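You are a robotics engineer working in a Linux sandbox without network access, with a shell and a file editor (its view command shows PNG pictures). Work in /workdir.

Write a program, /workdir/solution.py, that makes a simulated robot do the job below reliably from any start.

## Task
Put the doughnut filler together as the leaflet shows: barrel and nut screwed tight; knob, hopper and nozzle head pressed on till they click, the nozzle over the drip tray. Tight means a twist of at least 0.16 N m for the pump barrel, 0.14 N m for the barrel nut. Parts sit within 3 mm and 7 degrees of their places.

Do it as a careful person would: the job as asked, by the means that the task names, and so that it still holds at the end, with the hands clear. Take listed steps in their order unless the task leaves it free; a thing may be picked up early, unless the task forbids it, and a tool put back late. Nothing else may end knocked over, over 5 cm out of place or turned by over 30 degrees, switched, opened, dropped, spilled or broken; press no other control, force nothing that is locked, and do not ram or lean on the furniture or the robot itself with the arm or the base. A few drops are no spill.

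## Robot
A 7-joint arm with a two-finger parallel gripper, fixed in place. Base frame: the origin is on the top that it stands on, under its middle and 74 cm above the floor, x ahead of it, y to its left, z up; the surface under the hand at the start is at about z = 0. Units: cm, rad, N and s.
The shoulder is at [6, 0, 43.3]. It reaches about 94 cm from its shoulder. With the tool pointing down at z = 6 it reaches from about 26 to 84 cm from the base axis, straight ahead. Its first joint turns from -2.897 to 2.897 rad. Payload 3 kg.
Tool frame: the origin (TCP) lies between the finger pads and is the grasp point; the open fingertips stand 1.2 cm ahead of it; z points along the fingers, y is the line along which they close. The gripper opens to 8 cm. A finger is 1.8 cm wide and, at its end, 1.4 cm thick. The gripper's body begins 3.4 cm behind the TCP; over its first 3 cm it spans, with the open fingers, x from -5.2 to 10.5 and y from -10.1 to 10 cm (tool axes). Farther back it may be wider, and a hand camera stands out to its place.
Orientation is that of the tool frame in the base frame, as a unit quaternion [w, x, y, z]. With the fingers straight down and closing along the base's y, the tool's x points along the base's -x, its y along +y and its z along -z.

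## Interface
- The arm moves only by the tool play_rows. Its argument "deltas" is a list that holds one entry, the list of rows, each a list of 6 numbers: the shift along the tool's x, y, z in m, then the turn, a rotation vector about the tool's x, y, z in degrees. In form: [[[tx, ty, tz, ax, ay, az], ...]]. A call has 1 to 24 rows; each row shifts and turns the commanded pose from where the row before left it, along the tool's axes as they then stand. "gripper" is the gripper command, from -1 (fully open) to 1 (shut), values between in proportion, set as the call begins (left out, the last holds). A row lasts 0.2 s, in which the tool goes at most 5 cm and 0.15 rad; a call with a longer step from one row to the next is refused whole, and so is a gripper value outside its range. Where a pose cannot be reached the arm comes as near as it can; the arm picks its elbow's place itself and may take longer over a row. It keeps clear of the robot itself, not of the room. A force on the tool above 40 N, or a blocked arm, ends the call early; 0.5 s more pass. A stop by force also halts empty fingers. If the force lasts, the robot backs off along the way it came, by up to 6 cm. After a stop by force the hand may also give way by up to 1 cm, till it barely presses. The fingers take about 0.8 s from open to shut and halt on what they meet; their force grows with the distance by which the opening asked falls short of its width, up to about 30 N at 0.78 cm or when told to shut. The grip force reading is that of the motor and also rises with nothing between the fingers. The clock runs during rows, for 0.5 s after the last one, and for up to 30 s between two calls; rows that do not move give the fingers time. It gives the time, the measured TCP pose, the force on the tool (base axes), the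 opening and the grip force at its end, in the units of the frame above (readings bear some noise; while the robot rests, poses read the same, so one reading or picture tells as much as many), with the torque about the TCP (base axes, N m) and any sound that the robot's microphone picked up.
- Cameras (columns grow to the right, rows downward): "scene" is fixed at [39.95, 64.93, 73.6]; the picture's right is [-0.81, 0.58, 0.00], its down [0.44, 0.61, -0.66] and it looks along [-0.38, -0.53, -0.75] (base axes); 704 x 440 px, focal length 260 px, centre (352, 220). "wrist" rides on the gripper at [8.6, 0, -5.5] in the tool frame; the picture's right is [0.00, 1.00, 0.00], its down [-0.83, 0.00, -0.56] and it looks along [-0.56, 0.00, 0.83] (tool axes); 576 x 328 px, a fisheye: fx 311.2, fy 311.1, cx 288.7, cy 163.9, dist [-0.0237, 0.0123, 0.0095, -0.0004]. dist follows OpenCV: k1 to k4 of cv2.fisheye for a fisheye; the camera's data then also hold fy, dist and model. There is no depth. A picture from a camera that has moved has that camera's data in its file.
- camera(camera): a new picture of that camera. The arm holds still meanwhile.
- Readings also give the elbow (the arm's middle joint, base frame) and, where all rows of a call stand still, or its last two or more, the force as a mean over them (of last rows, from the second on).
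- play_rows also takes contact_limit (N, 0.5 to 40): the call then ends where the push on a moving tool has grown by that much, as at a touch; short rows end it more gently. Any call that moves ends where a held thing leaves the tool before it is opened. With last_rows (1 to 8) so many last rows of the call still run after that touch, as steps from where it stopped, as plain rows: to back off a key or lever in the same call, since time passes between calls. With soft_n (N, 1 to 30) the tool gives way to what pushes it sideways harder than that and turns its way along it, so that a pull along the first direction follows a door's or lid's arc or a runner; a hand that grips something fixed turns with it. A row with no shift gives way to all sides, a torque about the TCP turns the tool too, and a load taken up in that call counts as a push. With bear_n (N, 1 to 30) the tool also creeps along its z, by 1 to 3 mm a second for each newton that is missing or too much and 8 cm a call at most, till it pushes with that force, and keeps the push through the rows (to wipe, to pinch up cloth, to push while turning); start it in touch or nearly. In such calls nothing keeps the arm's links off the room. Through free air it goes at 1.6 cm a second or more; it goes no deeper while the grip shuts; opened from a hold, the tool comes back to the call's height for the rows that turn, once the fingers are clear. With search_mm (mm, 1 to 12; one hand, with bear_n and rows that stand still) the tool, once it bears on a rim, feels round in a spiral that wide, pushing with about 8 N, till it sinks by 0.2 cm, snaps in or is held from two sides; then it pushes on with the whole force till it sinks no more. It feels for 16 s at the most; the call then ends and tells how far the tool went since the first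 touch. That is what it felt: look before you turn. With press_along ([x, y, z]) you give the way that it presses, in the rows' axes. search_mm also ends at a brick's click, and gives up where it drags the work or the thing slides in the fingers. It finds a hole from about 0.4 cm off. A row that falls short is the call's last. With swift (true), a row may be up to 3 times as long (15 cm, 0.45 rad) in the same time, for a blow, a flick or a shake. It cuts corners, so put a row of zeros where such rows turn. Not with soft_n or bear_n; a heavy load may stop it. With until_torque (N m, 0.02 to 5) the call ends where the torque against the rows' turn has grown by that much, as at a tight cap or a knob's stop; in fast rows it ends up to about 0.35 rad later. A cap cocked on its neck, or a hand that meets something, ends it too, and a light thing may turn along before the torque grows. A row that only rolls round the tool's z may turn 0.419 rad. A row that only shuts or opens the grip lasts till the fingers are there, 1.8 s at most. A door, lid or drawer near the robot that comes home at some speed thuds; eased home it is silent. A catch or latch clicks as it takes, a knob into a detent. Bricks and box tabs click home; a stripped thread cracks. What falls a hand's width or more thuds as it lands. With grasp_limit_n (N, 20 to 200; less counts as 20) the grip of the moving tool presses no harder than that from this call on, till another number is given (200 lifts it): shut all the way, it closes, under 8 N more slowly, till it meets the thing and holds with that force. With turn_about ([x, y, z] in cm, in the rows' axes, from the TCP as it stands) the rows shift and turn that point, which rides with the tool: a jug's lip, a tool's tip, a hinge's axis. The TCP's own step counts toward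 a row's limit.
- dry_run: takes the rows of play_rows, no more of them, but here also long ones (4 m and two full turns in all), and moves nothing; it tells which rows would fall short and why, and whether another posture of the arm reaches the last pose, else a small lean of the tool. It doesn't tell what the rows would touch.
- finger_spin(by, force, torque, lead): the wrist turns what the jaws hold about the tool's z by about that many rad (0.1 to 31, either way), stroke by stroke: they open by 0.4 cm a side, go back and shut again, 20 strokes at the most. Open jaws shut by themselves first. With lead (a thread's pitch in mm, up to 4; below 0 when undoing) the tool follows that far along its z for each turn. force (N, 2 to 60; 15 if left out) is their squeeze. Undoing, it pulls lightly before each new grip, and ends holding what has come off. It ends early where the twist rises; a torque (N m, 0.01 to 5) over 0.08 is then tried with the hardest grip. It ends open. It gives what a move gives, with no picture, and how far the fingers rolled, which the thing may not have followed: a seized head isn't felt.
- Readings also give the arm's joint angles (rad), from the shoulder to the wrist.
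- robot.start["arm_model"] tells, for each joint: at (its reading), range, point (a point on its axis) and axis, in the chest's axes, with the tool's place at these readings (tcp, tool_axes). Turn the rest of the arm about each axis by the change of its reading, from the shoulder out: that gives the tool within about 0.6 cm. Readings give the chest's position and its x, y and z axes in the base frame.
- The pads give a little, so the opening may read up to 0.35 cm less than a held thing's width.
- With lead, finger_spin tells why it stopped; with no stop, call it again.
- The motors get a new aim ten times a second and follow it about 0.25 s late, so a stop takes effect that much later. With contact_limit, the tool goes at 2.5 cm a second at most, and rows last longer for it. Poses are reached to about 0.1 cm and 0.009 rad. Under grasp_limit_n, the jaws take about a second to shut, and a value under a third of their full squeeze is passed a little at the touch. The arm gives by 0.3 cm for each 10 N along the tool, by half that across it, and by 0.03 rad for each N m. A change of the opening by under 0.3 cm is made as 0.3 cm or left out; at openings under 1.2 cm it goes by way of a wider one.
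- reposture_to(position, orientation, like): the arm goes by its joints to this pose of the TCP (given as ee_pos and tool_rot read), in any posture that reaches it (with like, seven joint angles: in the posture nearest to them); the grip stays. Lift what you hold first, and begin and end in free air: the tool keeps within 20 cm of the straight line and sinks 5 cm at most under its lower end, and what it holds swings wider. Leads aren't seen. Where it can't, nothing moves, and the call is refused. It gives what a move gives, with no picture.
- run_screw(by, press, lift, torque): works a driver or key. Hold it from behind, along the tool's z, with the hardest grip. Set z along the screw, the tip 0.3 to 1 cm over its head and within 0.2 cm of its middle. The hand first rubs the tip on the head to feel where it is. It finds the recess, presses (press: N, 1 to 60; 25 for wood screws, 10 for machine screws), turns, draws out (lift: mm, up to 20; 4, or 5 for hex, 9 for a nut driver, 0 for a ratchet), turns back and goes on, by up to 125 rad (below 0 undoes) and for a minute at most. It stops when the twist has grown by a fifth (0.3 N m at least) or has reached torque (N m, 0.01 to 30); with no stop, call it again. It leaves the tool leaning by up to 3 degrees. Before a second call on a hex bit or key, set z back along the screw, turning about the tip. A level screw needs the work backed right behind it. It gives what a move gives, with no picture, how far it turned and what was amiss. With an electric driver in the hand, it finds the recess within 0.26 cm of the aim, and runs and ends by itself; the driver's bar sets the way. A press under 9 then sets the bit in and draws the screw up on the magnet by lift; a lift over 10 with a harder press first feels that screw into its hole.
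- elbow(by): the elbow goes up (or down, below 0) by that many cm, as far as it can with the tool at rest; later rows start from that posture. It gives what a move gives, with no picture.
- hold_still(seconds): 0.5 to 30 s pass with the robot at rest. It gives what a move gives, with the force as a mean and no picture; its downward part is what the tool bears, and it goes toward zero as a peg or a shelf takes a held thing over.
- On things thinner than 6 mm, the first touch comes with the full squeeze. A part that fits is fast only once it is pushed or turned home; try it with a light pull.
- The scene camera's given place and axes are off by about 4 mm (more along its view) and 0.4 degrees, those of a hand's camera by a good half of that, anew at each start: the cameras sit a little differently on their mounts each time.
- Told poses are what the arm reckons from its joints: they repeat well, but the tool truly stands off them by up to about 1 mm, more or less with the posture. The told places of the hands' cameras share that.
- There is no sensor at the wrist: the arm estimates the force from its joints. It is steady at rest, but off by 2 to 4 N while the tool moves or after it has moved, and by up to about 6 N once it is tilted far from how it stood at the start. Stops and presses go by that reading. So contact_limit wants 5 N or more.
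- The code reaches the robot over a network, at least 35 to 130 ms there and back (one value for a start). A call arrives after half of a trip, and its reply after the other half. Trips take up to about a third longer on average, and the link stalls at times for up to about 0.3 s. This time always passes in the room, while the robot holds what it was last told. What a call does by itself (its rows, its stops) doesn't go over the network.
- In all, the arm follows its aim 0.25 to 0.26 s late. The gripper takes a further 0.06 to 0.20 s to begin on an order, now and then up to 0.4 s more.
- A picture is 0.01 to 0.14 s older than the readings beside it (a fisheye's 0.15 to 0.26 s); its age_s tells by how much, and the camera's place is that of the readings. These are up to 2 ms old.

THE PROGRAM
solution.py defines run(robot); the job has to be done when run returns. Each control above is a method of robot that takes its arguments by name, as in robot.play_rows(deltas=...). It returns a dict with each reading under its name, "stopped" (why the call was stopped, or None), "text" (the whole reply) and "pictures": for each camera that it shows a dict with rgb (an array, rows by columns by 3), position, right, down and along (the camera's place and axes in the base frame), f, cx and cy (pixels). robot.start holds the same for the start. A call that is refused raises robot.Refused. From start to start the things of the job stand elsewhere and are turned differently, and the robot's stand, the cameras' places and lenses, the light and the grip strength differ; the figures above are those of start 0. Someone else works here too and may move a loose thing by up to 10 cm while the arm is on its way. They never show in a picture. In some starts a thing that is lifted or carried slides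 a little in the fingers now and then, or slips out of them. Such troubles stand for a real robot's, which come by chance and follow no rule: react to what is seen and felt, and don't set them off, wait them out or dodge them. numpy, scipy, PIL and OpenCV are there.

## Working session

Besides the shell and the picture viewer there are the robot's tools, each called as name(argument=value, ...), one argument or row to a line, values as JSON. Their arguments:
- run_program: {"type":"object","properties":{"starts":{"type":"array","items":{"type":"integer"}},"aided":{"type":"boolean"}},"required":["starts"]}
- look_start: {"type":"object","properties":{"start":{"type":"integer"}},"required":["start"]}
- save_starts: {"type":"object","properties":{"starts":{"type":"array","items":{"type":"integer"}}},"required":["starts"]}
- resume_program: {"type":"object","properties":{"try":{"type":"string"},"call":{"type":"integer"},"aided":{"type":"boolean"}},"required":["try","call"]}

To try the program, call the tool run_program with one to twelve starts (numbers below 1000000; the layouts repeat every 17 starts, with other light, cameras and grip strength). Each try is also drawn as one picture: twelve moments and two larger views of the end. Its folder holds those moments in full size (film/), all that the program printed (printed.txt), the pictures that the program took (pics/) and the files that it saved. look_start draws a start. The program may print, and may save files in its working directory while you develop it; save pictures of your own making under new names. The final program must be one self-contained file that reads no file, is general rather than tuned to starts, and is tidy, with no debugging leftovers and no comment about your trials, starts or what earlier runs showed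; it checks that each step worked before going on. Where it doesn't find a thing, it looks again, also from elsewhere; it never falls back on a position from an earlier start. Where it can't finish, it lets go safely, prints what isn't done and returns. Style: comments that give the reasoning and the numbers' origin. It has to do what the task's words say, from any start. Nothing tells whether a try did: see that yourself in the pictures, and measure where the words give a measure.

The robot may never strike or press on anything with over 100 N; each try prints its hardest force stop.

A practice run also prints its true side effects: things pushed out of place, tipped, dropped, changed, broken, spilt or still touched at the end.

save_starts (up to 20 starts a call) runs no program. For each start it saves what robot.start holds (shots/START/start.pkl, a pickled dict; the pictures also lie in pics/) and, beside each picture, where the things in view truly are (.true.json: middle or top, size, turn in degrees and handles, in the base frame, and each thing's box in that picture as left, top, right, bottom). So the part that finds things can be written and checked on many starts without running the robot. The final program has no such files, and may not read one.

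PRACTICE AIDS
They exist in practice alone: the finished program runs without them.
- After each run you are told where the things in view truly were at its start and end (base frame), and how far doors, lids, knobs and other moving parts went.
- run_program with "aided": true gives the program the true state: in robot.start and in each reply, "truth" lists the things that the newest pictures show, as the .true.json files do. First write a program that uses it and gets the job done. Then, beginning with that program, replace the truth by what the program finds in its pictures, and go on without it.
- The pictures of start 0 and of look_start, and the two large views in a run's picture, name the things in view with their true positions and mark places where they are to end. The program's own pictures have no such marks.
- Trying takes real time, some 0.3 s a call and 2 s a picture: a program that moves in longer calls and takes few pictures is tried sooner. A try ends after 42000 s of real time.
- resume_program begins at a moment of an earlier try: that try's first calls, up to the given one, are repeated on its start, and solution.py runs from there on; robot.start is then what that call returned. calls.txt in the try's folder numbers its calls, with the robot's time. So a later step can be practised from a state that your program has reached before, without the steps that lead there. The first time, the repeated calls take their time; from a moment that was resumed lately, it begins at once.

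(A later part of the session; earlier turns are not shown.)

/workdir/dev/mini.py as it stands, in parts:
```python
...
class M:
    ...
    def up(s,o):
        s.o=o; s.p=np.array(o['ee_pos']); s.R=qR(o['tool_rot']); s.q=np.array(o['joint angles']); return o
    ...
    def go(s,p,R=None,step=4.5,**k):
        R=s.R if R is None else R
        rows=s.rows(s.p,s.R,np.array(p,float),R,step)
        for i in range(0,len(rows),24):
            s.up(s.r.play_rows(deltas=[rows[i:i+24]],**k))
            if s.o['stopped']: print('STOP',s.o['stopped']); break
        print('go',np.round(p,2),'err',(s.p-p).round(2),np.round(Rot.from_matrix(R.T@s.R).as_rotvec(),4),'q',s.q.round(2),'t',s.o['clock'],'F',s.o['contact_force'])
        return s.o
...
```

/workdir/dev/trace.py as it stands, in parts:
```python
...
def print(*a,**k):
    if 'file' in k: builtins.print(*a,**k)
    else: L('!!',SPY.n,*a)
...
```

```bash
cd /workdir && ls dev dev/src && wc -l dev/src/*.py && cat dev/ed.py && cat dev/mk.py
```

```text
dev:
cal.py
cam0.py
dbg.py
ed.py
exp_base.py
force.py
lib.py
mini.py
mk.py
mkexp.py
mont.py
nut.pkl
rec.py
rep.py
show.py
slips.py
src
src_old1
tall.py
tblack.py
tdrop.py
tfall.py
tfind.py
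thold.py
tnear.py
tnut.py
tplan.py
trace.py
tspring.py
tstate.py
world.py
x1.py
x2.py
x3_blob.txt
x_drop.py
x_ends.py
x_flip.py
x_keep.py
x_spring.py

dev/src:
a_head.py
b_kin.py
c_view.py
d_shapes.py
e_fit.py
f_find.py
g_room.py
h_arm.py
i_place.py
j_grip.py
k_job.py
   112 dev/src/a_head.py
    80 dev/src/b_kin.py
   176 dev/src/c_view.py
   215 dev/src/d_shapes.py
    96 dev/src/e_fit.py
   233 dev/src/f_find.py
   203 dev/src/g_room.py
   124 dev/src/h_arm.py
   233 dev/src/i_place.py
   138 dev/src/j_grip.py
   402 dev/src/k_job.py
  2012 total
def sub(f,a,b):
    import glob
    f=glob.glob('/workdir/dev/src/'+f+'*')[0]; s=open(f).read(); assert s.count(a)==1,(f,s.count(a),a); open(f,'w').write(s.replace(a,b))
def between(f,a,b,new):
    import glob
    f=glob.glob('/workdir/dev/src/'+f+'*')[0]; s=open(f).read(); assert s.count(a)==1,(f,s.count(a),a); i=s.index(a); j=s.index(b,i+1) if b else len(s); open(f,'w').write(s[:i]+new+s[j:])
"""usage: mk.py [extra.py]  -> solution.py from src (+ extra)"""
import glob,sys
s=''.join(open(f).read() for f in sorted(glob.glob('/workdir/dev/src/*.py')))
for f in sys.argv[1:]: s+='\n'+(sys.stdin.read() if f=='-' else open(f).read())
open('/workdir/solution.py','w').write(s.rstrip()+'\n'); compile(s,'solution.py','exec')
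import subprocess
subprocess.run(['python3','-c','import runpy; runpy.run_path("/workdir/solution.py"); print("imports")'],cwd='/tmp')
```

```bash
cd /workdir && cat dev/src/k_job.py
```

```text
# ------------------------------------------------------------ moving parts

def resting_poses(shape, rest, spot):
    poses = turned_about(shape.resting(rest, spot), EZ, spot)
    if abs(rest[2, 2]) > 0.99:
        return poses
    return [p for pose in poses[::2] for p in lookalikes(shape, pose)[::12]]


class Handler:
    """Takes parts up, carries them and sets them down."""

    def __init__(self, arm, work):
        self.arm, self.work = arm, work
        self.thing = self.apparent = None       # the part last taken up, and how it looked in the hand

    def pick(self, thing, plan):
        arm, shape, grip, way = self.arm, thing.shape, plan.grip, plan.pick
        arm.grip(grip.opening, grasp_limit_n=200)
        arm.travel(self.work.room(), way)
        # A part found again just where it seemed to be gone is only hard to see from above.
        faint = np.linalg.norm(thing.middle - thing.missed_at) < 0.5
        for stop in (way.near, way.tool):
            if not faint and not self.work.shows([arm.look()], thing, least=BARE):
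                thing.missed_at = thing.middle
                raise Trouble("it is no longer where it was seen")
            arm.feel_to(stop)
        # A full grip would fold a seal ring; 9 mm under its size holds it with about 3 N.
        arm.grip(grip.width - 0.9 if shape is SEAL else 0)
        if shape is not SEAL and (arm.width < 0.1 or abs(arm.width - grip.width) > 0.45):
            raise Trouble(f"the fingers shut to {arm.width:.1f} cm, not {grip.width:.1f} cm")
        pose = way.tool @ grip.tool.inverse
        arm.held = Held(shape, arm.pose.inverse @ pose)
        self.thing, thing.pose, thing.leads = thing, None, [pose]
        # One picture misjudges depth, but later ones err alike: compared with it they show a slide.
        spread = [0.3, 0.05, 0.3, 0.005, 0.05, 0.005]
        self.apparent = arm.pose.inverse @ fit(shape, pose, [arm.look()], spread, 0.5, arm.pose.R)
        arm.move(way.top)

    def check_hold(self, view):
        """Looks whether the part is still in the fingers, and allows for its sliding down in them."""
        arm = self.arm
        shape, pose = arm.held.shape, arm.pose @ arm.held.pose
        if shape is SEAL:
            if not arm.has_ring(view):
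                arm.held = None
                raise Trouble("it is no longer in the fingers")
            return
        match, rise = fit_height(shape, arm.pose @ self.apparent, [view], -1.5, 0.0)
        if match > SEEN and rise < -0.2:
            arm.held = Held(shape, arm.pose.inverse @ pose.shifted(EZ * rise))

    def carry(self, way, goal, height):
        """Brings the held part to height cm above goal; gives the tool's pose that puts it there."""
        arm = self.arm
        arm.travel(self.work.room(), way)
        view = arm.look()
        self.check_hold(view)
        if goal.p[2] >= DECK - 0.1 and not self.work.shows([view], self.work.base, 0.6):
            raise Trouble("the filler is not where it was")
        tool = goal @ arm.held.pose.inverse
        arm.move(tool.shifted(EZ * height))
        return tool

    def release(self, pose, way):
        arm = self.arm
        arm.held, self.thing.pose, self.thing.leads = None, pose, []
        arm.grip(arm.width + 1.1)
        arm.rise(max(4, way.top.p[2] - arm.aim.p[2]))

    def set_down(self, way, goal):
        tool = self.carry(way, goal, 1.8)
        self.arm.line(tool.shifted(-EZ * 0.4), 1.0, contact_limit=5)
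        self.release(goal, way)
        self.thing = None

    def stage(self, thing, rests, off=np.inf):
        """A plan that puts the part on a free spot, in the first of these rests that can be had.

        The spot is a hand's width (20 cm) or more from the point off.
        """
        room = self.work.room(thing)
        spots = list(islice((p for p in room.free_spots(thing.middle) if np.linalg.norm(p - off) > 20), 3))
        for rest, spot in product(rests, spots):
            plan = plan_move(thing.shape, room, thing.pose, room, resting_poses(thing.shape, rest, spot), 4)
            if plan.grip:
                return plan
        return NO_PLAN

    def put_aside(self, thing, off=np.inf):
        self.work.locate(thing)
        plan = self.stage(thing, thing.shape.releases, off)
        if plan.grip:
            self.pick(thing, plan)
            self.set_down(plan.place, plan.goal)

    def clear_round(self, thing):
        """Puts aside the neighbouring part that most keeps the hand from this one."""
        work = self.work
        distance = {t: np.linalg.norm(t.middle - thing.middle) for t in work.known(thing) if t.loose}
        near = sorted((t for t in distance if distance[t] < 18), key=distance.get)
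        if pick_cost(thing, work.room(thing, *near)) >= pick_cost(thing, work.room(thing)):
            raise Trouble("there is no way to take hold of it")
        self.put_aside(min(near, key=lambda t: pick_cost(thing, work.room(thing, t))), thing.middle)

    def fetch(self, thing, seat, height):
        """Takes a part up so that it can go straight down onto its seat from height cm above.

        One that lies, or stands awkwardly, is first stood up on a free spot: it is then seen
        and held more exactly.
        """
        shape, work = thing.shape, self.work
        goals = turned_about(seat, EZ, seat.p) if shape.round else [seat]
        for moves in range(5):
            work.locate(thing)
            room, goal_room = work.room(thing), work.room(thing, work=seat.p)
            plan = direct = plan_move(shape, room, thing.pose, goal_room, goals, height)
            if direct.cost > 2.5:
                aside = self.stage(thing, shape.rests[:1])
                if aside.cost < direct.cost + 2 and plan_move(shape, room, aside.goal, goal_room, goals, height,
                                                              direct.cost - 2).grip:
                    plan = aside
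            if not plan.grip or not moves and (plan.grip.skew or plan.pick.cost > 5):       # in a tight place
                lying = self.stage(thing, shape.releases[1:])
                plan = lying if lying.cost < plan.cost - 1 else plan
            if not plan.grip:
                self.clear_round(thing)
                continue
            self.pick(thing, plan)
            if plan is direct:
                return plan
            self.set_down(plan.place, plan.goal)
        raise Trouble("it could not be stood up")

    def retreat(self):
        """After trouble: puts a held part aside, and brings the open hand up into free air."""
        arm, thing = self.arm, self.thing
        if not arm.held:
            arm.grip(arm.width + 1.1)
            if thing and thing.loose:       # a lost part is first sought under the hand
                thing.pose, thing.astray = thing.pose or Pose(arm.pose.p * [1, 1, 0]), True
        room = self.work.room()
        near = [t for t in self.work.fitted if np.linalg.norm((t.pose.p - arm.pose.p)[:2]) < 6]
        top = max([room.safe_height] + [t.pose.p[2] + t.shape.height + 1 for t in near])
        arm.line(arm.aim.shifted(EZ * max(0.5, top - room.lowest(arm.aim, arm.held))), contact_limit=25)
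        if arm.held:
            shape, in_hand = arm.held
            for rest, spot in product(shape.releases, islice(room.free_spots(arm.pose.p), 3)):
                tools = [pose @ in_hand.inverse for pose in resting_poses(shape, rest, spot)]
                way = best_approach(room, tools, arm.width + 1, 4, arm.held)
                if way.tool:
                    return self.set_down(way, way.tool @ in_hand)


# ------------------------------------------------------------------ the job

# Heights (cm) of a part's underside, measured by touch: at which it clears what it goes onto,
# under which it has surely entered, down to which the fingers take it, the highest at which it is
# seen when let go there (the spring's coils look alike one turn up), and at its seat.
Step = namedtuple("Step", "shape port clear entered lowest left seat")
STEPS = [Step(VALVE, INLET, 7.4, 6.3, 5.2, 5.65, 5.2),
         Step(VALVE, OUTLET, 7.4, 6.3, 5.2, 5.65, 5.2),
         Step(SEAL, INLET, 8.8, 7.9, 7.0, 8.2, 5.2),
         Step(SEAL, OUTLET, 8.8, 7.9, 7.0, 8.2, 5.2),
         Step(BARREL, PUMP, 6.55, 6.2, 5.85, 6.3, 5.25),
         Step(SPRING, PUMP, 13.75, 12.0, 10.9, 8.3, 6.45),
         Step(PISTON, PUMP, 13.75, 12.3, 11.5, 12.1, 11.5),
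         Step(NUT, PUMP, 20.5, 14.2, 13.3, 13.9, 12.7),
         Step(DOSE, PUMP, 20.5, 18.0, 16.9, 14.8, 14.3),
         Step(KNOB, PUMP, 20.5, 20.1, 19.65, 20.3, 19.5),
         Step(HOPPER, INLET, 8.8, 6.9, 6.3, 7.1, 6.1),
         Step(NOZZLE, OUTLET, 8.8, 7.1, 6.8, 7.2, 6.1),
         Step(LID, INLET, 17.1, 16.7, 16.3, 16.8, 16.3)]
PITCH, THREAD = 0.2, 6 * np.pi      # both threads take three turns of 2 mm
GIVE = 0.03     # cm by which the arm yields to each newton along the tool
TRIES = 10


class Job:
    """Fits the parts, one step after the other."""

    def __init__(self, robot):
        self.arm = Arm(robot)
        self.work = Workplace(self.arm)
        self.handler = Handler(self.arm, self.work)
        self.start_afresh()

    def start_afresh(self):
        """Forgets what was heard and felt of the part last put on."""
        self.arm.heard = ""
        self.turned = 0.0       # how far it has been screwed
        self.jammed = False     # whether pressing has failed to seat it

    def seat(self, step):
        return self.work.base.pose @ Pose([*step.port[:2], step.seat])

    def insert(self, step, thing):
        """Puts the part on its port as far as it goes in the fingers, and lets go."""
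        arm = self.arm
        goal = self.seat(step).shifted(EZ * (step.lowest - step.seat))
        height = step.clear + 1.5 - step.lowest
        plan = self.handler.fetch(thing, goal, height)
        tool = self.handler.carry(plan.place, plan.goal, height)
        self.start_afresh()
        if step.shape is SEAL:      # once it is round the valve, let it spring back nearly round
            arm.line(tool.shifted(EZ * 0.9), contact_limit=6)
            arm.grip(4.25)
            arm.line(tool, 1.2, contact_limit=6)    # a first touch on the stub's rim is a mere jolt
        for feels_left in (2, 1, 0):
            arm.line(arm.aim.shifted(EZ * (tool.p[2] - 0.4 - arm.aim.p[2])), 1.2, contact_limit=6)
            if arm.pose.p[2] - tool.p[2] < step.entered - step.lowest:
                break
            if not feels_left:
                raise Trouble(f"it stuck {arm.pose.p[2] - tool.p[2]:.1f} cm too high")
            arm.bear(10, 1, search_mm=5)
        if step.shape in (KNOB, NOZZLE) and "snap" not in arm.heard:
            arm.bear(28, 1.6)
        self.handler.release(self.seat(step), plan.place)

    def in_place(self, step, thing):
        """Whether the part is seen on its port, as low as it goes without being fastened."""
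        seat = self.seat(step)
        if not thing.pose or np.linalg.norm((thing.pose.p - seat.p)[:2]) > 6:
            return False
        match, height = self.work.sight_on(thing, seat, step.clear - step.seat)
        # A level seal ring shows nearly all its edges, one cocked by 15 degrees 0.8 of them.
        # Pressing mostly rights such a ring; one that has jammed instead is put on anew.
        least = SURE if step.shape is not SEAL else 0.85 if self.jammed else 0.7
        return match > least and step.seat + height < step.left

    def reach(self, seat, height, width, leans=(0.0,)):
        """Brings the fingertips, opened to width, to this height over a seat."""
        room, best = self.work.room(work=seat.p), NO_APPROACH
        for lean in leans:
            tool = Pose([*seat.p[:2], height], hand_axes(0, lean)) @ Pose([-PAD * np.sign(lean), 0, -1.2])
            way = best_approach(room, turned_about(tool, EZ, seat.p), width, 2.5, limit=best.cost - 8 * abs(lean))
            if way.cost < best.cost - 8 * abs(lean):
                best = way
        if not best.tool:
            raise Trouble("the hand cannot get over it")
        self.arm.grip(width)
        self.arm.travel(self.work.room(), best)
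        self.arm.feel_to(best.tool)
        return best

    def press(self, step, width, force):
        """Pushes a part to its seat with the fingertips; gives how far above it they stopped.

        The hand is aimed under the seat by as much as the arm yields to this force.
        """
        arm, above = self.arm, step.left + 0.8 - step.seat
        way = self.reach(self.seat(step), step.seat + step.shape.height + above, width, (0.0, 0.15, -0.15, 0.3, -0.3))
        arm.line(way.tool.shifted(-EZ * (above + GIVE * force)), 0.8, contact_limit=force + 3)
        left = above + arm.pose.p[2] - way.tool.p[2]
        arm.rise(1.5, 2.0)      # eased off, since the pads may cling to the part
        arm.move(way.top)
        return left

    def screw_barrel(self, seat):
        """Spins the barrel in by its upper end, to 0.4 N m: well over the 0.16 N m asked for."""
        arm = self.arm
        way = self.reach(seat, seat.p[2] + 6.7, 5.2)
        for _ in range(3):
            arm.spin(by=THREAD + 3, force=20, torque=0.4, lead=10 * PITCH)
            if arm.stopped:
                break
        tight = "torque asked for" in arm.stopped
        arm.grip(5.2)
        arm.rise(way.top.p[2] - arm.aim.p[2])
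        if not tight:
            raise Trouble("it did not get tight")

    def nut_stroke(self, seat):
        """The widest easy turn, in steps of 0.1 rad, of a hand that leans 43 degrees to pass the rod."""
        room, kinematics = self.work.room(work=seat.p), self.arm.kinematics
        least, best = np.inf, None
        for first in spaced(0, 2 * np.pi, 0.25):
            poses = [Pose(seat.p + EZ * (1.15 - PITCH * angle / (2 * np.pi)), hand_axes(first - angle, -0.75))
                     @ Pose([0, 0, -0.3]) for angle in np.arange(25) * 0.1]
            way = room.approach(poses[0], 6.2, 3)
            q, worst = way.posture, way.cost
            for count, pose in enumerate(poses):
                if worst >= least:
                    break
                before, (q, strain) = q, kinematics.nearest(q, pose)
                jump = np.inf if count and np.abs(q - before).max() > 0.3 else 0
                worst = max(worst, strain + jump + crowding(min(room.hand_gap(pose, 6.2), room.arm_gap(q))))
                if count > 3 and worst + 30 / count < least:
                    least, best = worst + 30 / count, (way, poses[:count + 1])
        if not best:
            raise Trouble("there is no room to turn it")
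        return best

    def screw_nut(self, seat):
        """Turns the nut stroke by stroke, the last of the way in small steps, till it is tight."""
        arm = self.arm
        way, stroke = self.nut_stroke(seat)
        arm.grip(6.2)
        arm.travel(self.work.room(), way)
        arm.feel_to(way.tool)
        tight = False
        while not tight and self.turned < 2 * THREAD:
            arm.grip(0, grasp_limit_n=20)       # the pads then slip before the thread takes harm
            if abs(arm.width - 4.9) > 0.4:
                raise Trouble("it is not between the fingers")
            slack, at = arm.twist, int(np.clip((THREAD - 1.2 - self.turned) / 0.1, 0, len(stroke) - 1))
            self.turned += 0.1 * at
            arm.follow(stroke[1:at + 1])
            while at < len(stroke) - 1 and arm.twist - slack < 0.35:
                arm.move(stroke[int(at)].toward(stroke[int(at) + 1], at % 1 + 0.5))
                at, self.turned = at + 0.5, self.turned + 0.05
            # The twist reads off by up to 0.2 N m after each move, but is steady at rest: what it
            # drops by as the fingers open is the true twist. Twice the 0.14 N m asked for is tight.
            wound = arm.twist
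            arm.grip(6.2)
            tight = wound - arm.twist > 0.28
            arm.follow(stroke[int(at)::-1])
        arm.move(way.top)
        if not tight:
            raise Trouble("it did not get tight")

    def fasten(self, step):
        """Presses or screws a part home; valves, spring, piston, dose ring and lid lie loose."""
        shape = step.shape
        if shape is SEAL:
            # The fingertips pass the 3 cm stub by 2 mm and ride on the ring.
            self.jammed = self.press(step, 3.4, 28) > 0.2
            if self.jammed:
                raise Trouble("it did not go down its stub")
        elif shape is BARREL:
            self.screw_barrel(self.seat(step))
        elif shape is NUT:
            self.screw_nut(self.seat(step))
        elif shape in (KNOB, HOPPER, NOZZLE):
            for force in (22, 30):
                if "snap" not in self.arm.heard:
                    self.press(step, 8 if shape is HOPPER else 0, force)
            if "snap" not in self.arm.heard:
                raise Trouble("it did not click")

    def fit_part(self, step, thing):
        if not self.in_place(step, thing):
            self.insert(step, thing)
            if not self.in_place(step, thing):
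                raise Trouble("it is not seen in its place")
        thing.pose, thing.astray = self.seat(step), False
        self.fasten(step)
        thing.loose = False
        self.work.fitted.append(thing)
        self.start_afresh()

    def make_way(self, thing):
        """Puts a part aside if the growing filler would shut it in before its turn."""
        work = self.work
        earlier = takewhile(lambda step: step.shape is not thing.shape, STEPS)
        room = Room(self.arm, work.table, work.known(thing) + [Thing(step.shape, self.seat(step)) for step in earlier])
        later = pick_cost(thing, room) if thing.pose else 0
        if later > 5 and pick_cost(thing, work.room(thing)) < later - 2:
            self.handler.put_aside(thing)

    def persist(self, subject, action, *arguments, tries=TRIES):
        """Does an action; after trouble it frees the hand and tries again. Tells whether it worked."""
        for attempt in range(tries):
            try:
                if attempt:
                    place = self.arm.pose.p
                    self.handler.retreat()
                    self.work.check_base()
                    if attempt > 1:
                        self.work.check_round(place)
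                action(*arguments)
                return True
            except (Trouble, self.arm.robot.Refused, ValueError) as trouble:    # the last: a fit without data
                print(f"{subject}: {trouble}")
                self.arm.failed.append(self.arm.errand)
        return False

    def assemble(self):
        """Does the steps in order, as far as they work."""
        work = self.work
        if not self.persist("looking round", work.take_stock, tries=3):
            return
        for thing in work.loose():
            if not self.persist(thing.shape.name, self.make_way, thing):
                return
        for step in STEPS:
            # Of two like parts, the one that stands upright is the easier.
            thing = min((t for t in work.loose() if t.shape is step.shape), key=lambda t: t.pose.tilt if t.pose else 4)
            if not self.persist(thing.shape.name, self.fit_part, step, thing):
                return


def run(robot):
    try:
        job = Job(robot)
    except Trouble as trouble:
        print(f"Nothing is fitted: {trouble}")
        return
    job.assemble()
    job.persist("clearing the hand", job.handler.retreat, tries=3)
    left = [step.shape.name for step in STEPS[len(job.work.fitted):]]
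    print("Not fitted: " + ", ".join(left) if left else "The filler is put together.")
```

```bash
cd /workdir && cat dev/src/d_shapes.py | sed -n 95,215p
```

```text
        return np.vstack(points), np.vstack(tangents)

    def faces(self):
        """The six faces' borders, finely divided since the fisheye bends them."""
        corners = box_corners(self.ends[None])[0]
        return [divided(corners[CORNERS[:, k] == side][[0, 1, 3, 2]]) for k in range(3) for side in (0, 1)]

    def hides(self, points, eye):
        ways = (self.ends[:, None] - points) / (unit(eye - points) + 1e-9)
        enters, leaves = ways.min(0).max(1), ways.max(0).min(1)
        return np.maximum(enters, SKIN) < np.minimum(leaves, np.linalg.norm(eye - points, axis=1))

    def surface(self, step):
        lines = [np.linspace(a, b, 2 + int((b - a) / step)) for a, b in self.ends.T]
        points = np.stack(np.meshgrid(*lines), -1).reshape(-1, 3)
        return [(points[(points[:, None] == self.ends).any((1, 2))], self.material)]


class Shape:
    """A thing's form. Parts have their origin under their axis, z up as assembled."""

    def __init__(self, name, colour, *pieces, step=0.5, lies=(), tips=(), symmetric=False):
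        """lies: the turns (degrees) from upright in which it also rests; symmetric: ends alike.

        tips: tilts from which it tips into a rest. The hand cannot lean far enough to give a
        low part a whole quarter turn, so it lets go short of that.
        """
        self.name, self.colour, self.pieces, self.symmetric = name, colour, pieces, symmetric
        self.round = len(pieces) == 1 and isinstance(pieces[0], Lathe)
        self.rests = [turn(np.radians(vector)) for vector in [(0, 0, 0), *lies]]
        self.releases = sorted(self.rests + [turn(EY * tilt) for tilt in np.radians(tips)], key=lambda R: -R[2, 2])
        self.faces = [piece.pose.place(face) for piece in pieces for face in piece.faces()]
        patches = [(piece.pose.place(points), material)
                   for piece in pieces for points, material in piece.surface(step)]
        self.cloud = np.vstack([points for points, _ in patches])
        self.materials = np.concatenate([[material] * len(points) for points, material in patches])
        self.tree = cKDTree(self.cloud)
        self.height = self.cloud[:, 2].max()
        self.middle = EZ * self.height / 2
        self.reach = np.linalg.norm(self.cloud - self.middle, axis=1).max()

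    def resting(self, R, spot):
        """The pose, turned by R, that has the middle over spot and the lowest point at its height."""
        return Pose(spot - (R @ self.middle) * [1, 1, 0] - EZ * (self.cloud @ R[2]).min(), R)

    def in_sight(self, points, eye):
        """Which of these points the shape's matter leaves visible from eye."""
        return ~np.any([piece.hides(piece.pose.local(points), piece.pose.local(eye)) for piece in self.pieces], 0)

    def edges(self, eye, step):
        points, tangents = [], []
        for piece in self.pieces:
            p, t = piece.edges(piece.pose.local(eye), step)
            points.append(piece.pose.place(p))
            tangents.append(t @ piece.pose.R.T)
        points, tangents = np.vstack(points), np.vstack(tangents)
        seen = self.in_sight(points, eye)
        return points[seen], tangents[seen]


# All sizes (cm) were measured in close pictures of the hand's camera.
VALVE = Shape("valve", "pale",
              Lathe([(0, 1.65, 0.82, 0.82, 0, "white"), (1.65, 3.6, 0.6, 0.6, 0, "white")]),
              step=0.3, lies=[(0, 91, 0), (0, 180, 0)])
SEAL = Shape("seal ring", "blue", Lathe([(0, 0.9, 2.3, 2.3, 1.55, "blue")]),
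             step=0.4, lies=[(0, 90, 0)], symmetric=True)
BARREL = Shape("pump barrel", "pale",
               Lathe([(0, 1.6, 1.98, 1.98, 1.5, "steel"), (1.6, 7.25, 1.8, 1.8, 1.52, "milky"),
                      (7.25, 8.5, 1.85, 1.85, 1.52, "steel")]),
               lies=[(0, 91, 0), (0, 180, 0)])
SPRING = Shape("spring", "coil", Lathe([(0, 5.1, 1.18, 1.18, 0, "wire")], bevel=0.08),
               step=0.4, lies=[(0, 90, 0)], symmetric=True)
PISTON = Shape("piston", "pale",
               Lathe([(0, 1.95, 1.42, 1.42, 0, "white"), (1.95, 8.0, 0.57, 0.57, 0, "steel"),
                      (8.0, 9.0, 0.38, 0.38, 0, "steel")]),
               step=0.4, lies=[(0, 98, 0)])
NUT = Shape("barrel nut", "black",
            Lathe([(0, 1.0, 2.48, 2.48, 1.9, "black"), (1.0, 1.6, 2.48, 2.48, 0.63, "black")]),
            lies=[(0, 90, 0), (0, 180, 0)], tips=[15, 100])
DOSE = Shape("dose ring", "red", Lathe([(0, 1.2, 1.3, 1.3, 0.63, "red")]),
             step=0.3, lies=[(0, 90, 0)], symmetric=True)
KNOB = Shape("pump knob", "black",
             Lathe([(0, 1.45, 1.13, 1.13, 0.4, "black"), (1.45, 2.4, 1.9, 1.9, 0, "black"),
                    (2.4, 2.9, 1.9, 1.3, 0, "black")]),
             step=0.4, lies=[(0, 64, 0), (0, 90, 0), (0, 180, 0)], tips=[15, 100])
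HOPPER = Shape("hopper", "pale",
               Lathe([(0, 1.4, 2.1, 2.1, 1.55, "steel"), (1.4, 2.9, 2.1, 2.1, 0.92, "steel"),
                      (2.9, 8.3, 2.1, 5.03, 1.9, "clear"), (8.3, 11.0, 5.03, 5.03, 4.78, "clear")]),
               lies=[(0, 70, 0), (0, 180, 0)])
NOZZLE = Shape("nozzle head", "pale",
               Lathe([(0, 2.9, 2.13, 2.13, 1.55, "steel"), (2.9, 4.1, 2.13, 2.13, 0, "steel"),
                      (4.1, 4.6, 2.13, 1.62, 0, "steel")]),
               Lathe([(2.0, 7.85, 0.36, 0.26, 0, "steel")], Pose([0, 0, 3.6], turn(EX * np.pi / 2))),
               lies=[(30, 0, 0), (0, 90, 0), (0, -90, 0), (0, 180, 0)])
LID = Shape("hopper lid", "pale",
            Lathe([(0, 0.8, 4.65, 4.65, 0, "white"), (0.8, 1.1, 5.2, 5.2, 0, "white"),
                   (1.1, 3.3, 1.0, 1.0, 0, "white")]))

DECK, STUB_TOP = 5.2, 7.4       # the tops of the base's block and of its two valve stubs
INLET, PUMP, OUTLET = (np.array([x, 3.5, DECK]) for x in (-8.6, 2.0, 10.0))
BASE = Shape("filler base", "pale",
             Block([-13.47, -7.97, 0.8], [13.47, 7.97, 1.18], "steel"),
             Block([-12.44, 0.07, 1.18], [12.44, 6.93, DECK], "steel"),
             Block([6.7, -7.45, 1.18], [13.3, -0.8, 2.15], "black"),
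             Lathe([(0, 2.2, 1.5, 1.5, 0.87, "steel")], Pose(INLET)),
             Lathe([(0, 1.35, 1.3, 1.3, 0.46, "steel")], Pose(PUMP)),
             Lathe([(0, 2.2, 1.5, 1.5, 0.87, "steel")], Pose(OUTLET)), step=0.8)
LEAFLET = Shape("leaflet", "pale",
                Block([-21, 0, 0], [21, 0.3, 30.2], "white", Pose([0, -9.65, 0.2], turn(-EX * 0.52))),
                Block([-21, -9.4, 0], [21, 9.65, 0.2], "white"), step=1.2)
MAT = Shape("drying mat", "dark", Block([-12.5, -13.5, 0], [12.5, 13.5, 0.5], "rubber"), step=1.2)
# The robot's own stand in the base frame: plate, pedestal, the column under the shoulder (as wide
# as the robot takes it to be), and the camera pole on the plate's corner.
PLATE = Block([-21, -13.5, 7.3], [14.2, 21.5, 10], "black")
STAND = Shape("stand", "black", PLATE,
              Lathe([(0, 7.5, 12.5, 12.5, 0, "steel"), (7.5, 20, 10, 10, 0, "white")]),
              Lathe([(10, 13, 7.5, 9.5, 0, "white"), (13, 45, 9.5, 9.5, 0, "white")], Pose([6, 0, 0])),
              Lathe([(10, 12, 4.5, 4.5, 0, "black"), (12, 75, 2.6, 2.6, 0, "black")], Pose([-17.5, 17, 0])),
              step=1.5)
```

```bash
cd /workdir && cat dev/src/h_arm.py; cat sm lf al; cat dev/dbg.py | head -70
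```

```text
# ------------------------------------------------------------------ the arm

class Arm:
    """Moves the hand and keeps the newest readings.

    Rows count from the commanded pose, which the readings only scatter around; aim follows it.
    """

    def __init__(self, robot):
        self.robot, self.kinematics = robot, Kinematics(robot.start)
        self.mount = Pose()     # the hand camera's true place, seen from its told one
        self.held, self.heard = None, ""
        self.failed = []        # tool poses that led to trouble: a second try goes about it otherwise
        self.read(robot.start)
        self.aim = self.errand = self.pose
        self.camera = self.pose.inverse @ View(robot.start["pictures"]["wrist"]).camera

    def read(self, reply):
        w, x, y, z = reply["tool_rot"]
        self.pose = Pose(reply["ee_pos"], Rotation.from_quat([x, y, z, w]).as_matrix())
        self.joints, self.width = np.array(reply["joint angles"]), reply["width"]
        self.twist, self.stopped = reply["moment"][2], reply.get("stopped") or ""
        self.heard += str(reply.get("heard", ""))
        if self.stopped:
            self.aim = self.pose
        # A soft ring that comes off a stub narrows at once, which feels as if it had left.
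        if self.held and (self.width < 0.06 or "left the tool" in self.stopped and not self.has_ring()):
            self.held = None
            raise Trouble("it slipped out of the fingers")

    def follow(self, path, **options):
        """Goes through the poses, one a row; tells whether it got to the last."""
        for first in range(0, len(path), 24):
            poses = [self.aim, *path[first:first + 24]]
            steps = [a.inverse @ b for a, b in zip(poses, poses[1:])]
            rows = [np.r_[step.p / 100, np.degrees(turn_vector(step.R))].tolist() for step in steps]
            self.aim = poses[-1]
            self.read(self.robot.play_rows(deltas=[rows], **options))
            if self.stopped or self.pose.gap(self.aim)[0] > 1.3:    # 40 N bend the arm by 1.2 cm
                return False
        return True

    def line(self, goal, speed=10.0, **options):
        """Goes straight to goal at speed (cm/s); tells whether it got there."""
        start = self.aim
        distance, angle = start.gap(goal)
        count = int(max(distance / (0.2 * speed), angle / 0.1)) + 1
        arrived = self.follow([start.toward(goal, (i + 1) / count) for i in range(count)], **options)
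        if "on the row's line" in self.stopped:
            self.aim = start.toward(goal, (self.pose.p - start.p) @ (goal.p - start.p) / (distance ** 2 + 1e-4))
        return arrived

    def move(self, goal, speed=10.0):
        """A straight move through what should be free air."""
        if not self.line(goal, speed):
            raise Trouble(f"the arm did not get through: {self.stopped or 'it fell short'}")

    def feel_to(self, goal):
        """A slow straight move to a pose beside a thing; it stops at a touch of 10 N."""
        self.line(goal, contact_limit=10)
        if self.pose.gap(goal)[0] > 0.4:
            raise Trouble("the hand did not get down to it")

    def rise(self, height, speed=10.0):
        return self.line(self.aim.shifted(EZ * height), speed)

    def grip(self, width, **options):
        command = float(np.clip(1 - width / 4, -1, 1))
        self.read(self.robot.play_rows(deltas=[[[0.0] * 6]], gripper=command, **options))

    def bear(self, force, seconds, **options):
        """Pushes straight down with a steady force (N), following what gives way."""
        self.read(self.robot.play_rows(deltas=[[[0.0] * 6] * round(5 * seconds)], bear_n=force,
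                                       press_along=(-self.pose.R[2]).tolist(), **options))
        self.aim = self.pose

    def spin(self, **options):
        self.read(self.robot.finger_spin(**options))
        self.aim = self.pose

    def swing(self, posture, goal=None, halvings=4):
        """Turns the joints evenly to a posture; a long or refused move is made in halves."""
        goal, middle = goal or self.kinematics.tool(posture), (self.joints + posture) / 2
        if np.linalg.norm(self.kinematics.tool(middle).p - (self.pose.p + goal.p) / 2) < 12:
            x, y, z, w = Rotation.from_matrix(goal.R).as_quat().tolist()
            try:
                reply = self.robot.reposture_to(position=goal.p.tolist(), orientation=[w, x, y, z],
                                                like=posture.tolist())
            except self.robot.Refused:
                reply = None
            if reply:
                self.aim = goal
                self.read(reply)
                if self.stopped:
                    raise Trouble(f"the arm was stopped: {self.stopped}")
                return
        if not halvings:
            self.move(goal)
            return
        self.swing(middle, None, halvings - 1)
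        self.swing(posture, goal, halvings - 1)

    def travel(self, room, approach):
        """From free air to the top of an approach."""
        self.errand = approach.tool
        *between, last = room.route(self.joints, approach.posture, self.width, self.held)
        for posture in between:
            self.swing(posture)
        self.swing(last, approach.top)

    def has_ring(self, view=None):
        """Whether a seal ring is in the fingers; squeezed oval, it still fills half of its place with blue."""
        if self.held.shape is not SEAL:
            return False
        view = view or self.look()
        uv = view.project((self.pose @ self.held.pose).place(SEAL.cloud))
        return sample(view.colours["blue"] * view.open, uv).sum() > 0.25 * sample(view.open, uv).sum()

    def look(self):
        view = View(self.robot.camera(camera="wrist")["pictures"]["wrist"], self.pose, self.width)
        view.camera = view.camera @ self.mount
        return view


#!/bin/bash
for d in /workdir/runs/$1*; do echo -n "$(basename $d): "; grep -A12 CRASH $d/log.txt;  grep -E '^!!|END|feel' $d/log.txt | cut -c1-150 | sed 's/, /,/g; s/^ *//' | tr '\n' '|'; echo; done
#!/bin/bash
sed -e 's/  */ /g; s/\[ /[/g; s/ \]/]/g; s/pump //; s/ ring//' /workdir/runs/$1/log.txt | sed -n "$2" | cut -c1-140
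#!/bin/bash
# al run from to
d=$(ls -d /workdir/runs/$1* | tail -1); awk -v a=$2 -v b=$3 '$1>=a && $1<=b' $d/all.txt | sed -e 's/ (the readings are from after the stop)//; s/, /,/g; s/contact_limit/cl/; s/play_r //' | if [ -z "$4" ]; then sed 's/ q \[.*//'; else cat; fi | cut -c1-230
import pickle,time
np.set_printoptions(suppress=True,linewidth=200,precision=2)
LOG=open('log.txt','w'); PICS=[]
def L(*a): print(*a,file=LOG,flush=True)
class Spy:
    def __init__(s,r): s.r=r; s.start=r.start; s.Refused=r.Refused; s.o=r.start; s.tag=''; s.n=0; s.all=open('all.txt','w'); s.truth=[]
    def __getattr__(s,name):
        def f(**k):
            try: o=getattr(s.r,name)(**k)
            except s.Refused as e: print('  refused',name,e,file=s.all,flush=True); raise
            s.n+=1
            if name=='camera':
                w,*v=s.o['tool_rot']; p=dict(o['pictures'][k['camera']]); s.truth=o.get('truth') or []
                p.update(tag=s.tag,n=s.n,p=np.array(s.o['ee_pos']),R=Rotation.from_quat([*v,w]).as_matrix(),width=s.o['width'],q=np.array(s.o['joint angles']),truth=o.get('truth')); PICS.append(p)
                print(s.n,'camera',len(PICS)-1,s.tag,file=s.all,flush=True)
            elif 'ee_pos' in o:
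                s.o=o; ex={a:b for a,b in o.items() if not a.startswith('stop') and a not in('text','clock','ee_pos','tool_rot','contact_force','moment','width','grasp_force','joint angles','elbow',"joints allow a turn about the tool's z of",'truth','pictures','chest position','chest axes','arm_model','mean force')}
                s.line=f"t{o['clock']} p{o['ee_pos']} F{o['contact_force']} Mz{o['moment'][2]} w{o['width']}/{o['grasp_force']:.0f} {(o.get('stopped') or '').split('; the commanded')[0].replace('the force on the tool changed by as much as was asked','touch')} {ex or ''}"
                print(s.n,name[:6],{a:b for a,b in k.items() if a not in('deltas','position','orientation','like')} or '',s.line,'q',np.array(o['joint angles']),file=s.all,flush=True)
            return o
        return f
RUN=run
def run(robot):
    global SPY
    SPY=Spy(robot)
    try: job(SPY)
    finally: pickle.dump(PICS,open('pics.pkl','wb'))
```

```bash
cd /workdir && ls runs | tail -12; ls runs/045_start111; ./al 045_start111 528 552; cat dev/trace.py
```

```text
043_start12
044_start3
044_start5
045_start106
045_start109
045_start110
045_start111
045_start112
045_start123
045_start129
045_start131
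046_start111
all.txt
calls.txt
film
film.png
log.txt
pics
pics.pkl
printed.txt
solution.py
528 {'gripper': -0.5131801959047095,'grasp_limit_n': 200} t973.6 p[22.72,62.29,13.83] F[0.8,-1.4,-0.7] Mz-0.06 w6.1/0  
529 repost  t976.5 p[21.88,61.36,15.87] F[-0.1,-1.2,-0.1] Mz-0.13 w6.1/0  
530 camera 139 
531 {'cl': 10} t981.0 p[21.91,61.38,6.36] F[0.5,-1.4,0.5] Mz0.02 w6.1/0  
532 camera 140 
533 {'cl': 10} t983.0 p[21.88,61.42,3.37] F[0.9,-1.6,-0.7] Mz-0.01 w6.1/0  
534 {'gripper': 1.0} t984.6 p[21.86,61.41,3.38] F[0.8,-2.2,0.3] Mz-0.02 w4.3/29  
535 camera 141 
536  t986.9 p[21.83,61.39,15.87] F[0.7,-0.6,-3.8] Mz-0.04 w4.3/28  
537 repost  t988.8 p[21.72,61.48,20.9] F[-0.2,-0.4,-4.4] Mz-0.09 w4.3/29  
538 repost  t993.1 p[46.99,36.31,35.86] F[-0.4,0.2,-3.6] Mz0.05 w4.3/29  
539 repost  t994.4 p[47.07,36.32,15.86] F[0.0,0.0,-2.3] Mz-0.01 w4.3/29  
540 camera 142 
541  t995.7 p[47.02,36.28,13.73] F[0.2,-1.6,-2.9] Mz-0.01 w4.3/29  
542 {'cl': 6} t999.5 p[47.01,36.28,10.33] F[1.5,0.7,-4.8] Mz0.13 w4.3/29 stopped in row 16: touch 
543 {'bear_n': 28,'press_along': [0.17217999835950454,0.0019926017657332373,0.9850634891737304]} t1001.7 p[47.11,36.43,9.61] F[-6.4,-5.9,24.3] Mz0.02 w4.3/29  {'heard': 'snap'}
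544 {'gripper': -0.3500000000000001} t1003.5 p[47.11,36.43,9.62] F[-0.4,-0.9,-0.7] Mz0.02 w5.41/0  
545  t1004.8 p[47.07,36.35,14.61] F[0.1,-1.5,-1.1] Mz-0.12 w5.41/0  
546 repost  t1006.2 p[48.76,38.39,18.66] F[0.0,-0.3,-1.0] Mz-0.08 w5.41/0  
547 camera 143 
548 repost  t1008.8 p[49.36,34.84,18.69] F[0.1,-0.5,0.2] Mz-0.02 w5.41/0  
549 camera 144 
550 repost  t1012.4 p[76.87,32.9,13.86] F[0.5,-0.2,-0.7] Mz0.02 w5.41/0  
551 camera 145 
552 repost  t1015.8 p[73.64,38.49,13.83] F[0.6,-1.2,-0.4] Mz-0.03 w5.41/0  
import sys,traceback,builtins
JOB=None
def print(*a,**k):
    if 'file' in k: builtins.print(*a,**k)
    else: L('!!',SPY.n,*a)
def after(cls,name,fn):
    f=getattr(cls,name)
    def g(s,*a,**k):
        o=f(s,*a,**k); fn(s,o,*a,**k); return o
    setattr(cls,name,g)
def TT(shape,pose):
    o=[t for t in SPY.truth if t['name']==shape.name]
    if not o or pose is None: return 'T-'
    c=pose.place((shape.cloud.min(0)+shape.cloud.max(0))/2); t=min(o,key=lambda t:np.linalg.norm(c-t['centre'])); return f"err{c-t['centre']} tilt{np.degrees(pose.tilt):.0f}/{t['tilt']}"
def _look(s,o):
    fr=sys._getframe(2); names=[]
    while fr and len(names)<4:
        if fr.f_code.co_name not in('g','<listcomp>'): names.append(fr.f_code.co_name)
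        fr=fr.f_back
    PICS[-1].update(tag=names[names[0]=='look_at'],step=SPY.step,mount=(s.mount.p,s.mount.R),held=s.held and (s.held.shape.name,s.held.pose.p,s.held.pose.R),things=[(t.shape.name,t.pose and (t.pose.p,t.pose.R),t.loose) for t in JOB.work.things])
after(Arm,'look',_look)
after(Workplace,'measure_base',lambda s,o:L('base',TT(BASE,s.base.pose),np.degrees(bearing(s.base.pose.R[:,0])).round(1),'mount',s.arm.mount.p))
after(Workplace,'identify',lambda s,o,th,v:L('ident doubt',*[t.shape.name for t in o]))
after(Workplace,'inspect',lambda s,o,t,g,again=0:L(' insp',SPY.n,len(PICS)-1,t.shape.name,f'{o.score:.2f}',o.pose.place(t.shape.middle),TT(t.shape,o.pose)))
def _sh(s,o,v,t,*a,**k):
    p=fit(t.shape,t.pose,v,[0.3,0.3,0.01,0.003,0.003,0.02],.4); L('  shows',len(PICS)-1,t.shape.name,o,f'{edge_match(t.shape,p,v):.2f} {p.gap(t.pose)[0]:.2f}',TT(t.shape,t.pose))
after(Workplace,'shows',_sh)
after(Workplace,'sight_on',lambda s,o,t,seat,h:L('  sight',len(PICS)-1,t.shape.name,'%.2f %.2f'%o,TT(t.shape,seat)))
after(Handler,'pick',lambda s,o,t,p:L(' pick',SPY.n,f'lean{np.degrees(np.pi-p.grip.tool.tilt):.0f} cost {p.grip.cost:.1f} {p.pick.cost:.1f} {p.place.cost:.1f} w{s.arm.width} to',p.goal.p))
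after(Handler,'check_hold',lambda s,o,v:L('  hand',len(PICS)-1,TT(s.arm.held.shape,s.arm.pose@s.arm.held.pose)))
after(Arm,'bear',lambda s,o,*a,**k:k and L('  feel',SPY.n,SPY.o['ee_pos'],SPY.o.get('the tool went since the first touch')))
after(Job,'press',lambda s,o,*a:L('  press',SPY.n,f'{o:.2f}',s.arm.heard))
after(Job,'nut_stroke',lambda s,o,*a:L('  stroke',SPY.n,len(o[1]),f'{o[0].cost:.1f}'))
_rel=Handler.release
def rel(s,*a): L('  rel',SPY.n,(s.arm.pose@s.arm.held.pose).p,SPY.o['contact_force'],s.arm.heard); return _rel(s,*a)
Handler.release=rel
_fp=Job.fit_part
def fp(s,step,*a): SPY.step=[i for i,x in enumerate(STEPS) if x is step][0]; L('==',SPY.n,step.shape.name,SPY.o['clock']); return _fp(s,step,*a)
Job.fit_part=fp
_ji=Job.__init__
def ji(s,r):
    global JOB
    JOB=s; _ji(s,r)
Job.__init__=ji
def job(r):
    r.step=-1
    try: RUN(r); L('END',len(JOB.work.fitted),r.n,r.o['clock'])
    except Exception: L('CRASH',traceback.format_exc()[-900:])
```

```bash
cd /workdir && grep -A12 '== .*nozzle' runs/045_start111/log.txt | cut -c1-150; cat dev/mini.py | head -30; grep -h 'sight.*nozzle' runs/039*/log.txt runs/042*/log.txt runs/045*/log.txt | sed 's/  */ /g' | cut -d' ' -f6- | tr '\n' '|'
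```

```text
== 520 nozzle head 962.3
 insp 527 138 nozzle head 0.54 [21.84 61.46  2.3 ] err[-0.16  0.12  0.  ] tilt0/0
  shows 139 nozzle head True 0.77 0.07 err[-0.16  0.12  0.  ] tilt0/0
  shows 140 nozzle head True 0.57 0.02 err[-0.16  0.12  0.  ] tilt0/0
 pick 536 lean10 cost 0.4 0.0 0.4 w4.3 to [46.97 36.3   6.8 ]
  hand 142 err[-0.15  0.02 -0.03] tilt0/0
  shows 142 filler base True 0.88 0.07 err[-0.2   0.04  0.4 ] tilt0/0
  rel 543 [47.1  36.4   6.23] [-6.4, -5.9, 24.3] snap
  sight 144 nozzle head 0.74 0.15 err[-0.13 -0.06 -0.3 ] tilt0/4
== 549 hopper lid 1008.8
 insp 555 147 hopper lid 0.83 [78.57 37.57  2.15] err[-0.13  0.07 -0.05] tilt0/0
  shows 148 hopper lid True 0.79 0.17 err[-0.13  0.07 -0.05] tilt0/0
  shows 149 hopper lid True 0.85 0.04 err[-0.13  0.07 -0.05] tilt0/0
import numpy as np, cv2, time, pickle
from scipy.spatial.transform import Rotation as Rot
def qR(q): return Rot.from_quat([q[1],q[2],q[3],q[0]]).as_matrix()
def Rq(R):
    q=Rot.from_matrix(R).as_quat(); return [float(q[3]),float(q[0]),float(q[1]),float(q[2])]
def rv(v): return Rot.from_rotvec(v).as_matrix()
DOWN=np.diag([-1.,1,-1])
def down(yaw,pitch=0.): return rv([0,0,yaw])@DOWN@rv([0,-pitch,0])
CAMP=np.array([8.75,-.04,-5.48]); CAMA=np.array([-.5625,0,.8268])
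class M:
    def __init__(s,robot):
        s.r=robot; s.up(robot.start); s.pics=[]
    def up(s,o):
        s.o=o; s.p=np.array(o['ee_pos']); s.R=qR(o['tool_rot']); s.q=np.array(o['joint angles']); return o
    def rows(s,p0,R0,p,R,step=4.5,ang=.14):
        d=Rot.from_matrix(R0.T@R).as_rotvec()
        n=int(max(1,np.ceil(np.linalg.norm(p-p0)/step),np.ceil(np.linalg.norm(d)/ang)))
        out=[]
        for i in range(n):
            Ri=R0@rv(d*i/n)
            out.append([*map(float,Ri.T@(p-p0)/n/100),*map(float,np.degrees(d/n))])
        return out
    def go(s,p,R=None,step=4.5,**k):
        R=s.R if R is None else R
        rows=s.rows(s.p,s.R,np.array(p,float),R,step)
        for i in range(0,len(rows),24):
            s.up(s.r.play_rows(deltas=[rows[i:i+24]],**k))
            if s.o['stopped']: print('STOP',s.o['stopped']); break
        print('go',np.round(p,2),'err',(s.p-p).round(2),np.round(Rot.from_matrix(R.T@s.R).as_rotvec(),4),'q',s.q.round(2),'t',s.o['clock'],'F',s.o['contact_force'])
        return s.o
0.79 0.21 err[-0.08 -0.1 -0. ] tilt0/0|0.85 0.15 err[-0.01 -0.14 -0. ] tilt0/0|0.83 0.16 err[-0.13 -0.01 -0. ] tilt0/0|0.74 0.18 err[-0.03 -0.02 -0. ] tilt0/0|0.82 0.16 err[-0.03 0.11 -0.1 ] tilt0/2|0.83 0.22 err[-0.09 0.06 0. ] tilt0/0|0.80 0.06 err[-0.06 -0.04 0. ] tilt0/0|0.82 0.25 err[-0.02 -0.05 -0.1 ] tilt0/1|0.86 0.19 err[ 0.08 0.05 -0. ] tilt0/0|0.77 0.11 err[0.05 0.01 0. ] tilt0/2|0.67 0.08 err[ 0.02 -0.12 -0.1 ] tilt0/2|0.86 0.20 err[ 0.03 -0.05 -0. ] tilt0/0|0.83 0.11 err[ 0.04 -0.05 -0. ] tilt0/1|0.82 0.21 err[-0.11 0.02 -0. ] tilt0/0|0.81 0.11 err[-0.02 0.04 -0. ] tilt0/0|0.81 0.22 err[-0.14 -0.08 -0. ] tilt0/0|0.82 0.18 err[ 0. -0. -0.1] tilt0/1|0.74 0.15 err[-0.13 -0.06 -0.3 ] tilt0/4|0.81 0.17 err[-0.1 0.03 -0. ] tilt0/1|0.79 0.12 err[-0.02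 -0.05 -0. ] tilt0/0|0.79 0.20 err[-0.11 0.04 -0.1 ] tilt0/0|0.83 0.21 err[-0.06 0.03 -0. ] tilt0/0|
```

```bash
cd /workdir && sed -n 31,60p dev/mini.py | cut -c1-140 | head -12; (cat dev/mini.py; cat <<'E'

def run(robot):
    m=M(robot)
    def tr(tag):
        o=robot.camera(camera='scene'); print(tag,[(t['centre'],t['tilt']) for t in o['truth'] if 'nozzle' in t['name']])
    tr('a')
    m.up(robot.play_rows(deltas=[[[0]*6]],gripper=1))
    R=m.R
    c=np.array([47.05,36.32,10.7])-R@np.array([0,0,1.2])
    m.go(c+[0,0,1.0]); m.go(c-[0,0,.66],step=.16,contact_limit=25); tr('b')
    m.go(c+[0,0,1.0],step=.4); m.go(c+[0,0,3.0]); tr('c')
E
) > solution.py
```

```text
    def grip(s,w,**k):
        return s.up(s.r.play_rows(deltas=[[[0]*6]],gripper=float(1-w/4),**k))
    def view(s,pt,yaw,pitch,dist,tag='',up=0.2):
        R=down(yaw,pitch)
        a=rv([0,up,0])@CAMA
        s.go(np.array(pt)-R@(CAMP+a*dist),R)
        return s.snap(tag)
    def snap(s,tag='',cam='wrist'):
        o=s.r.camera(camera=cam); pic=dict(o['pictures'][cam]); pic.update(tag=tag,p=s.p,R=s.R,truth=o.get('truth'),width=s.o['width'],q=s.q
    def save(s): pickle.dump(s.pics,open('pics.pkl','wb'))
```

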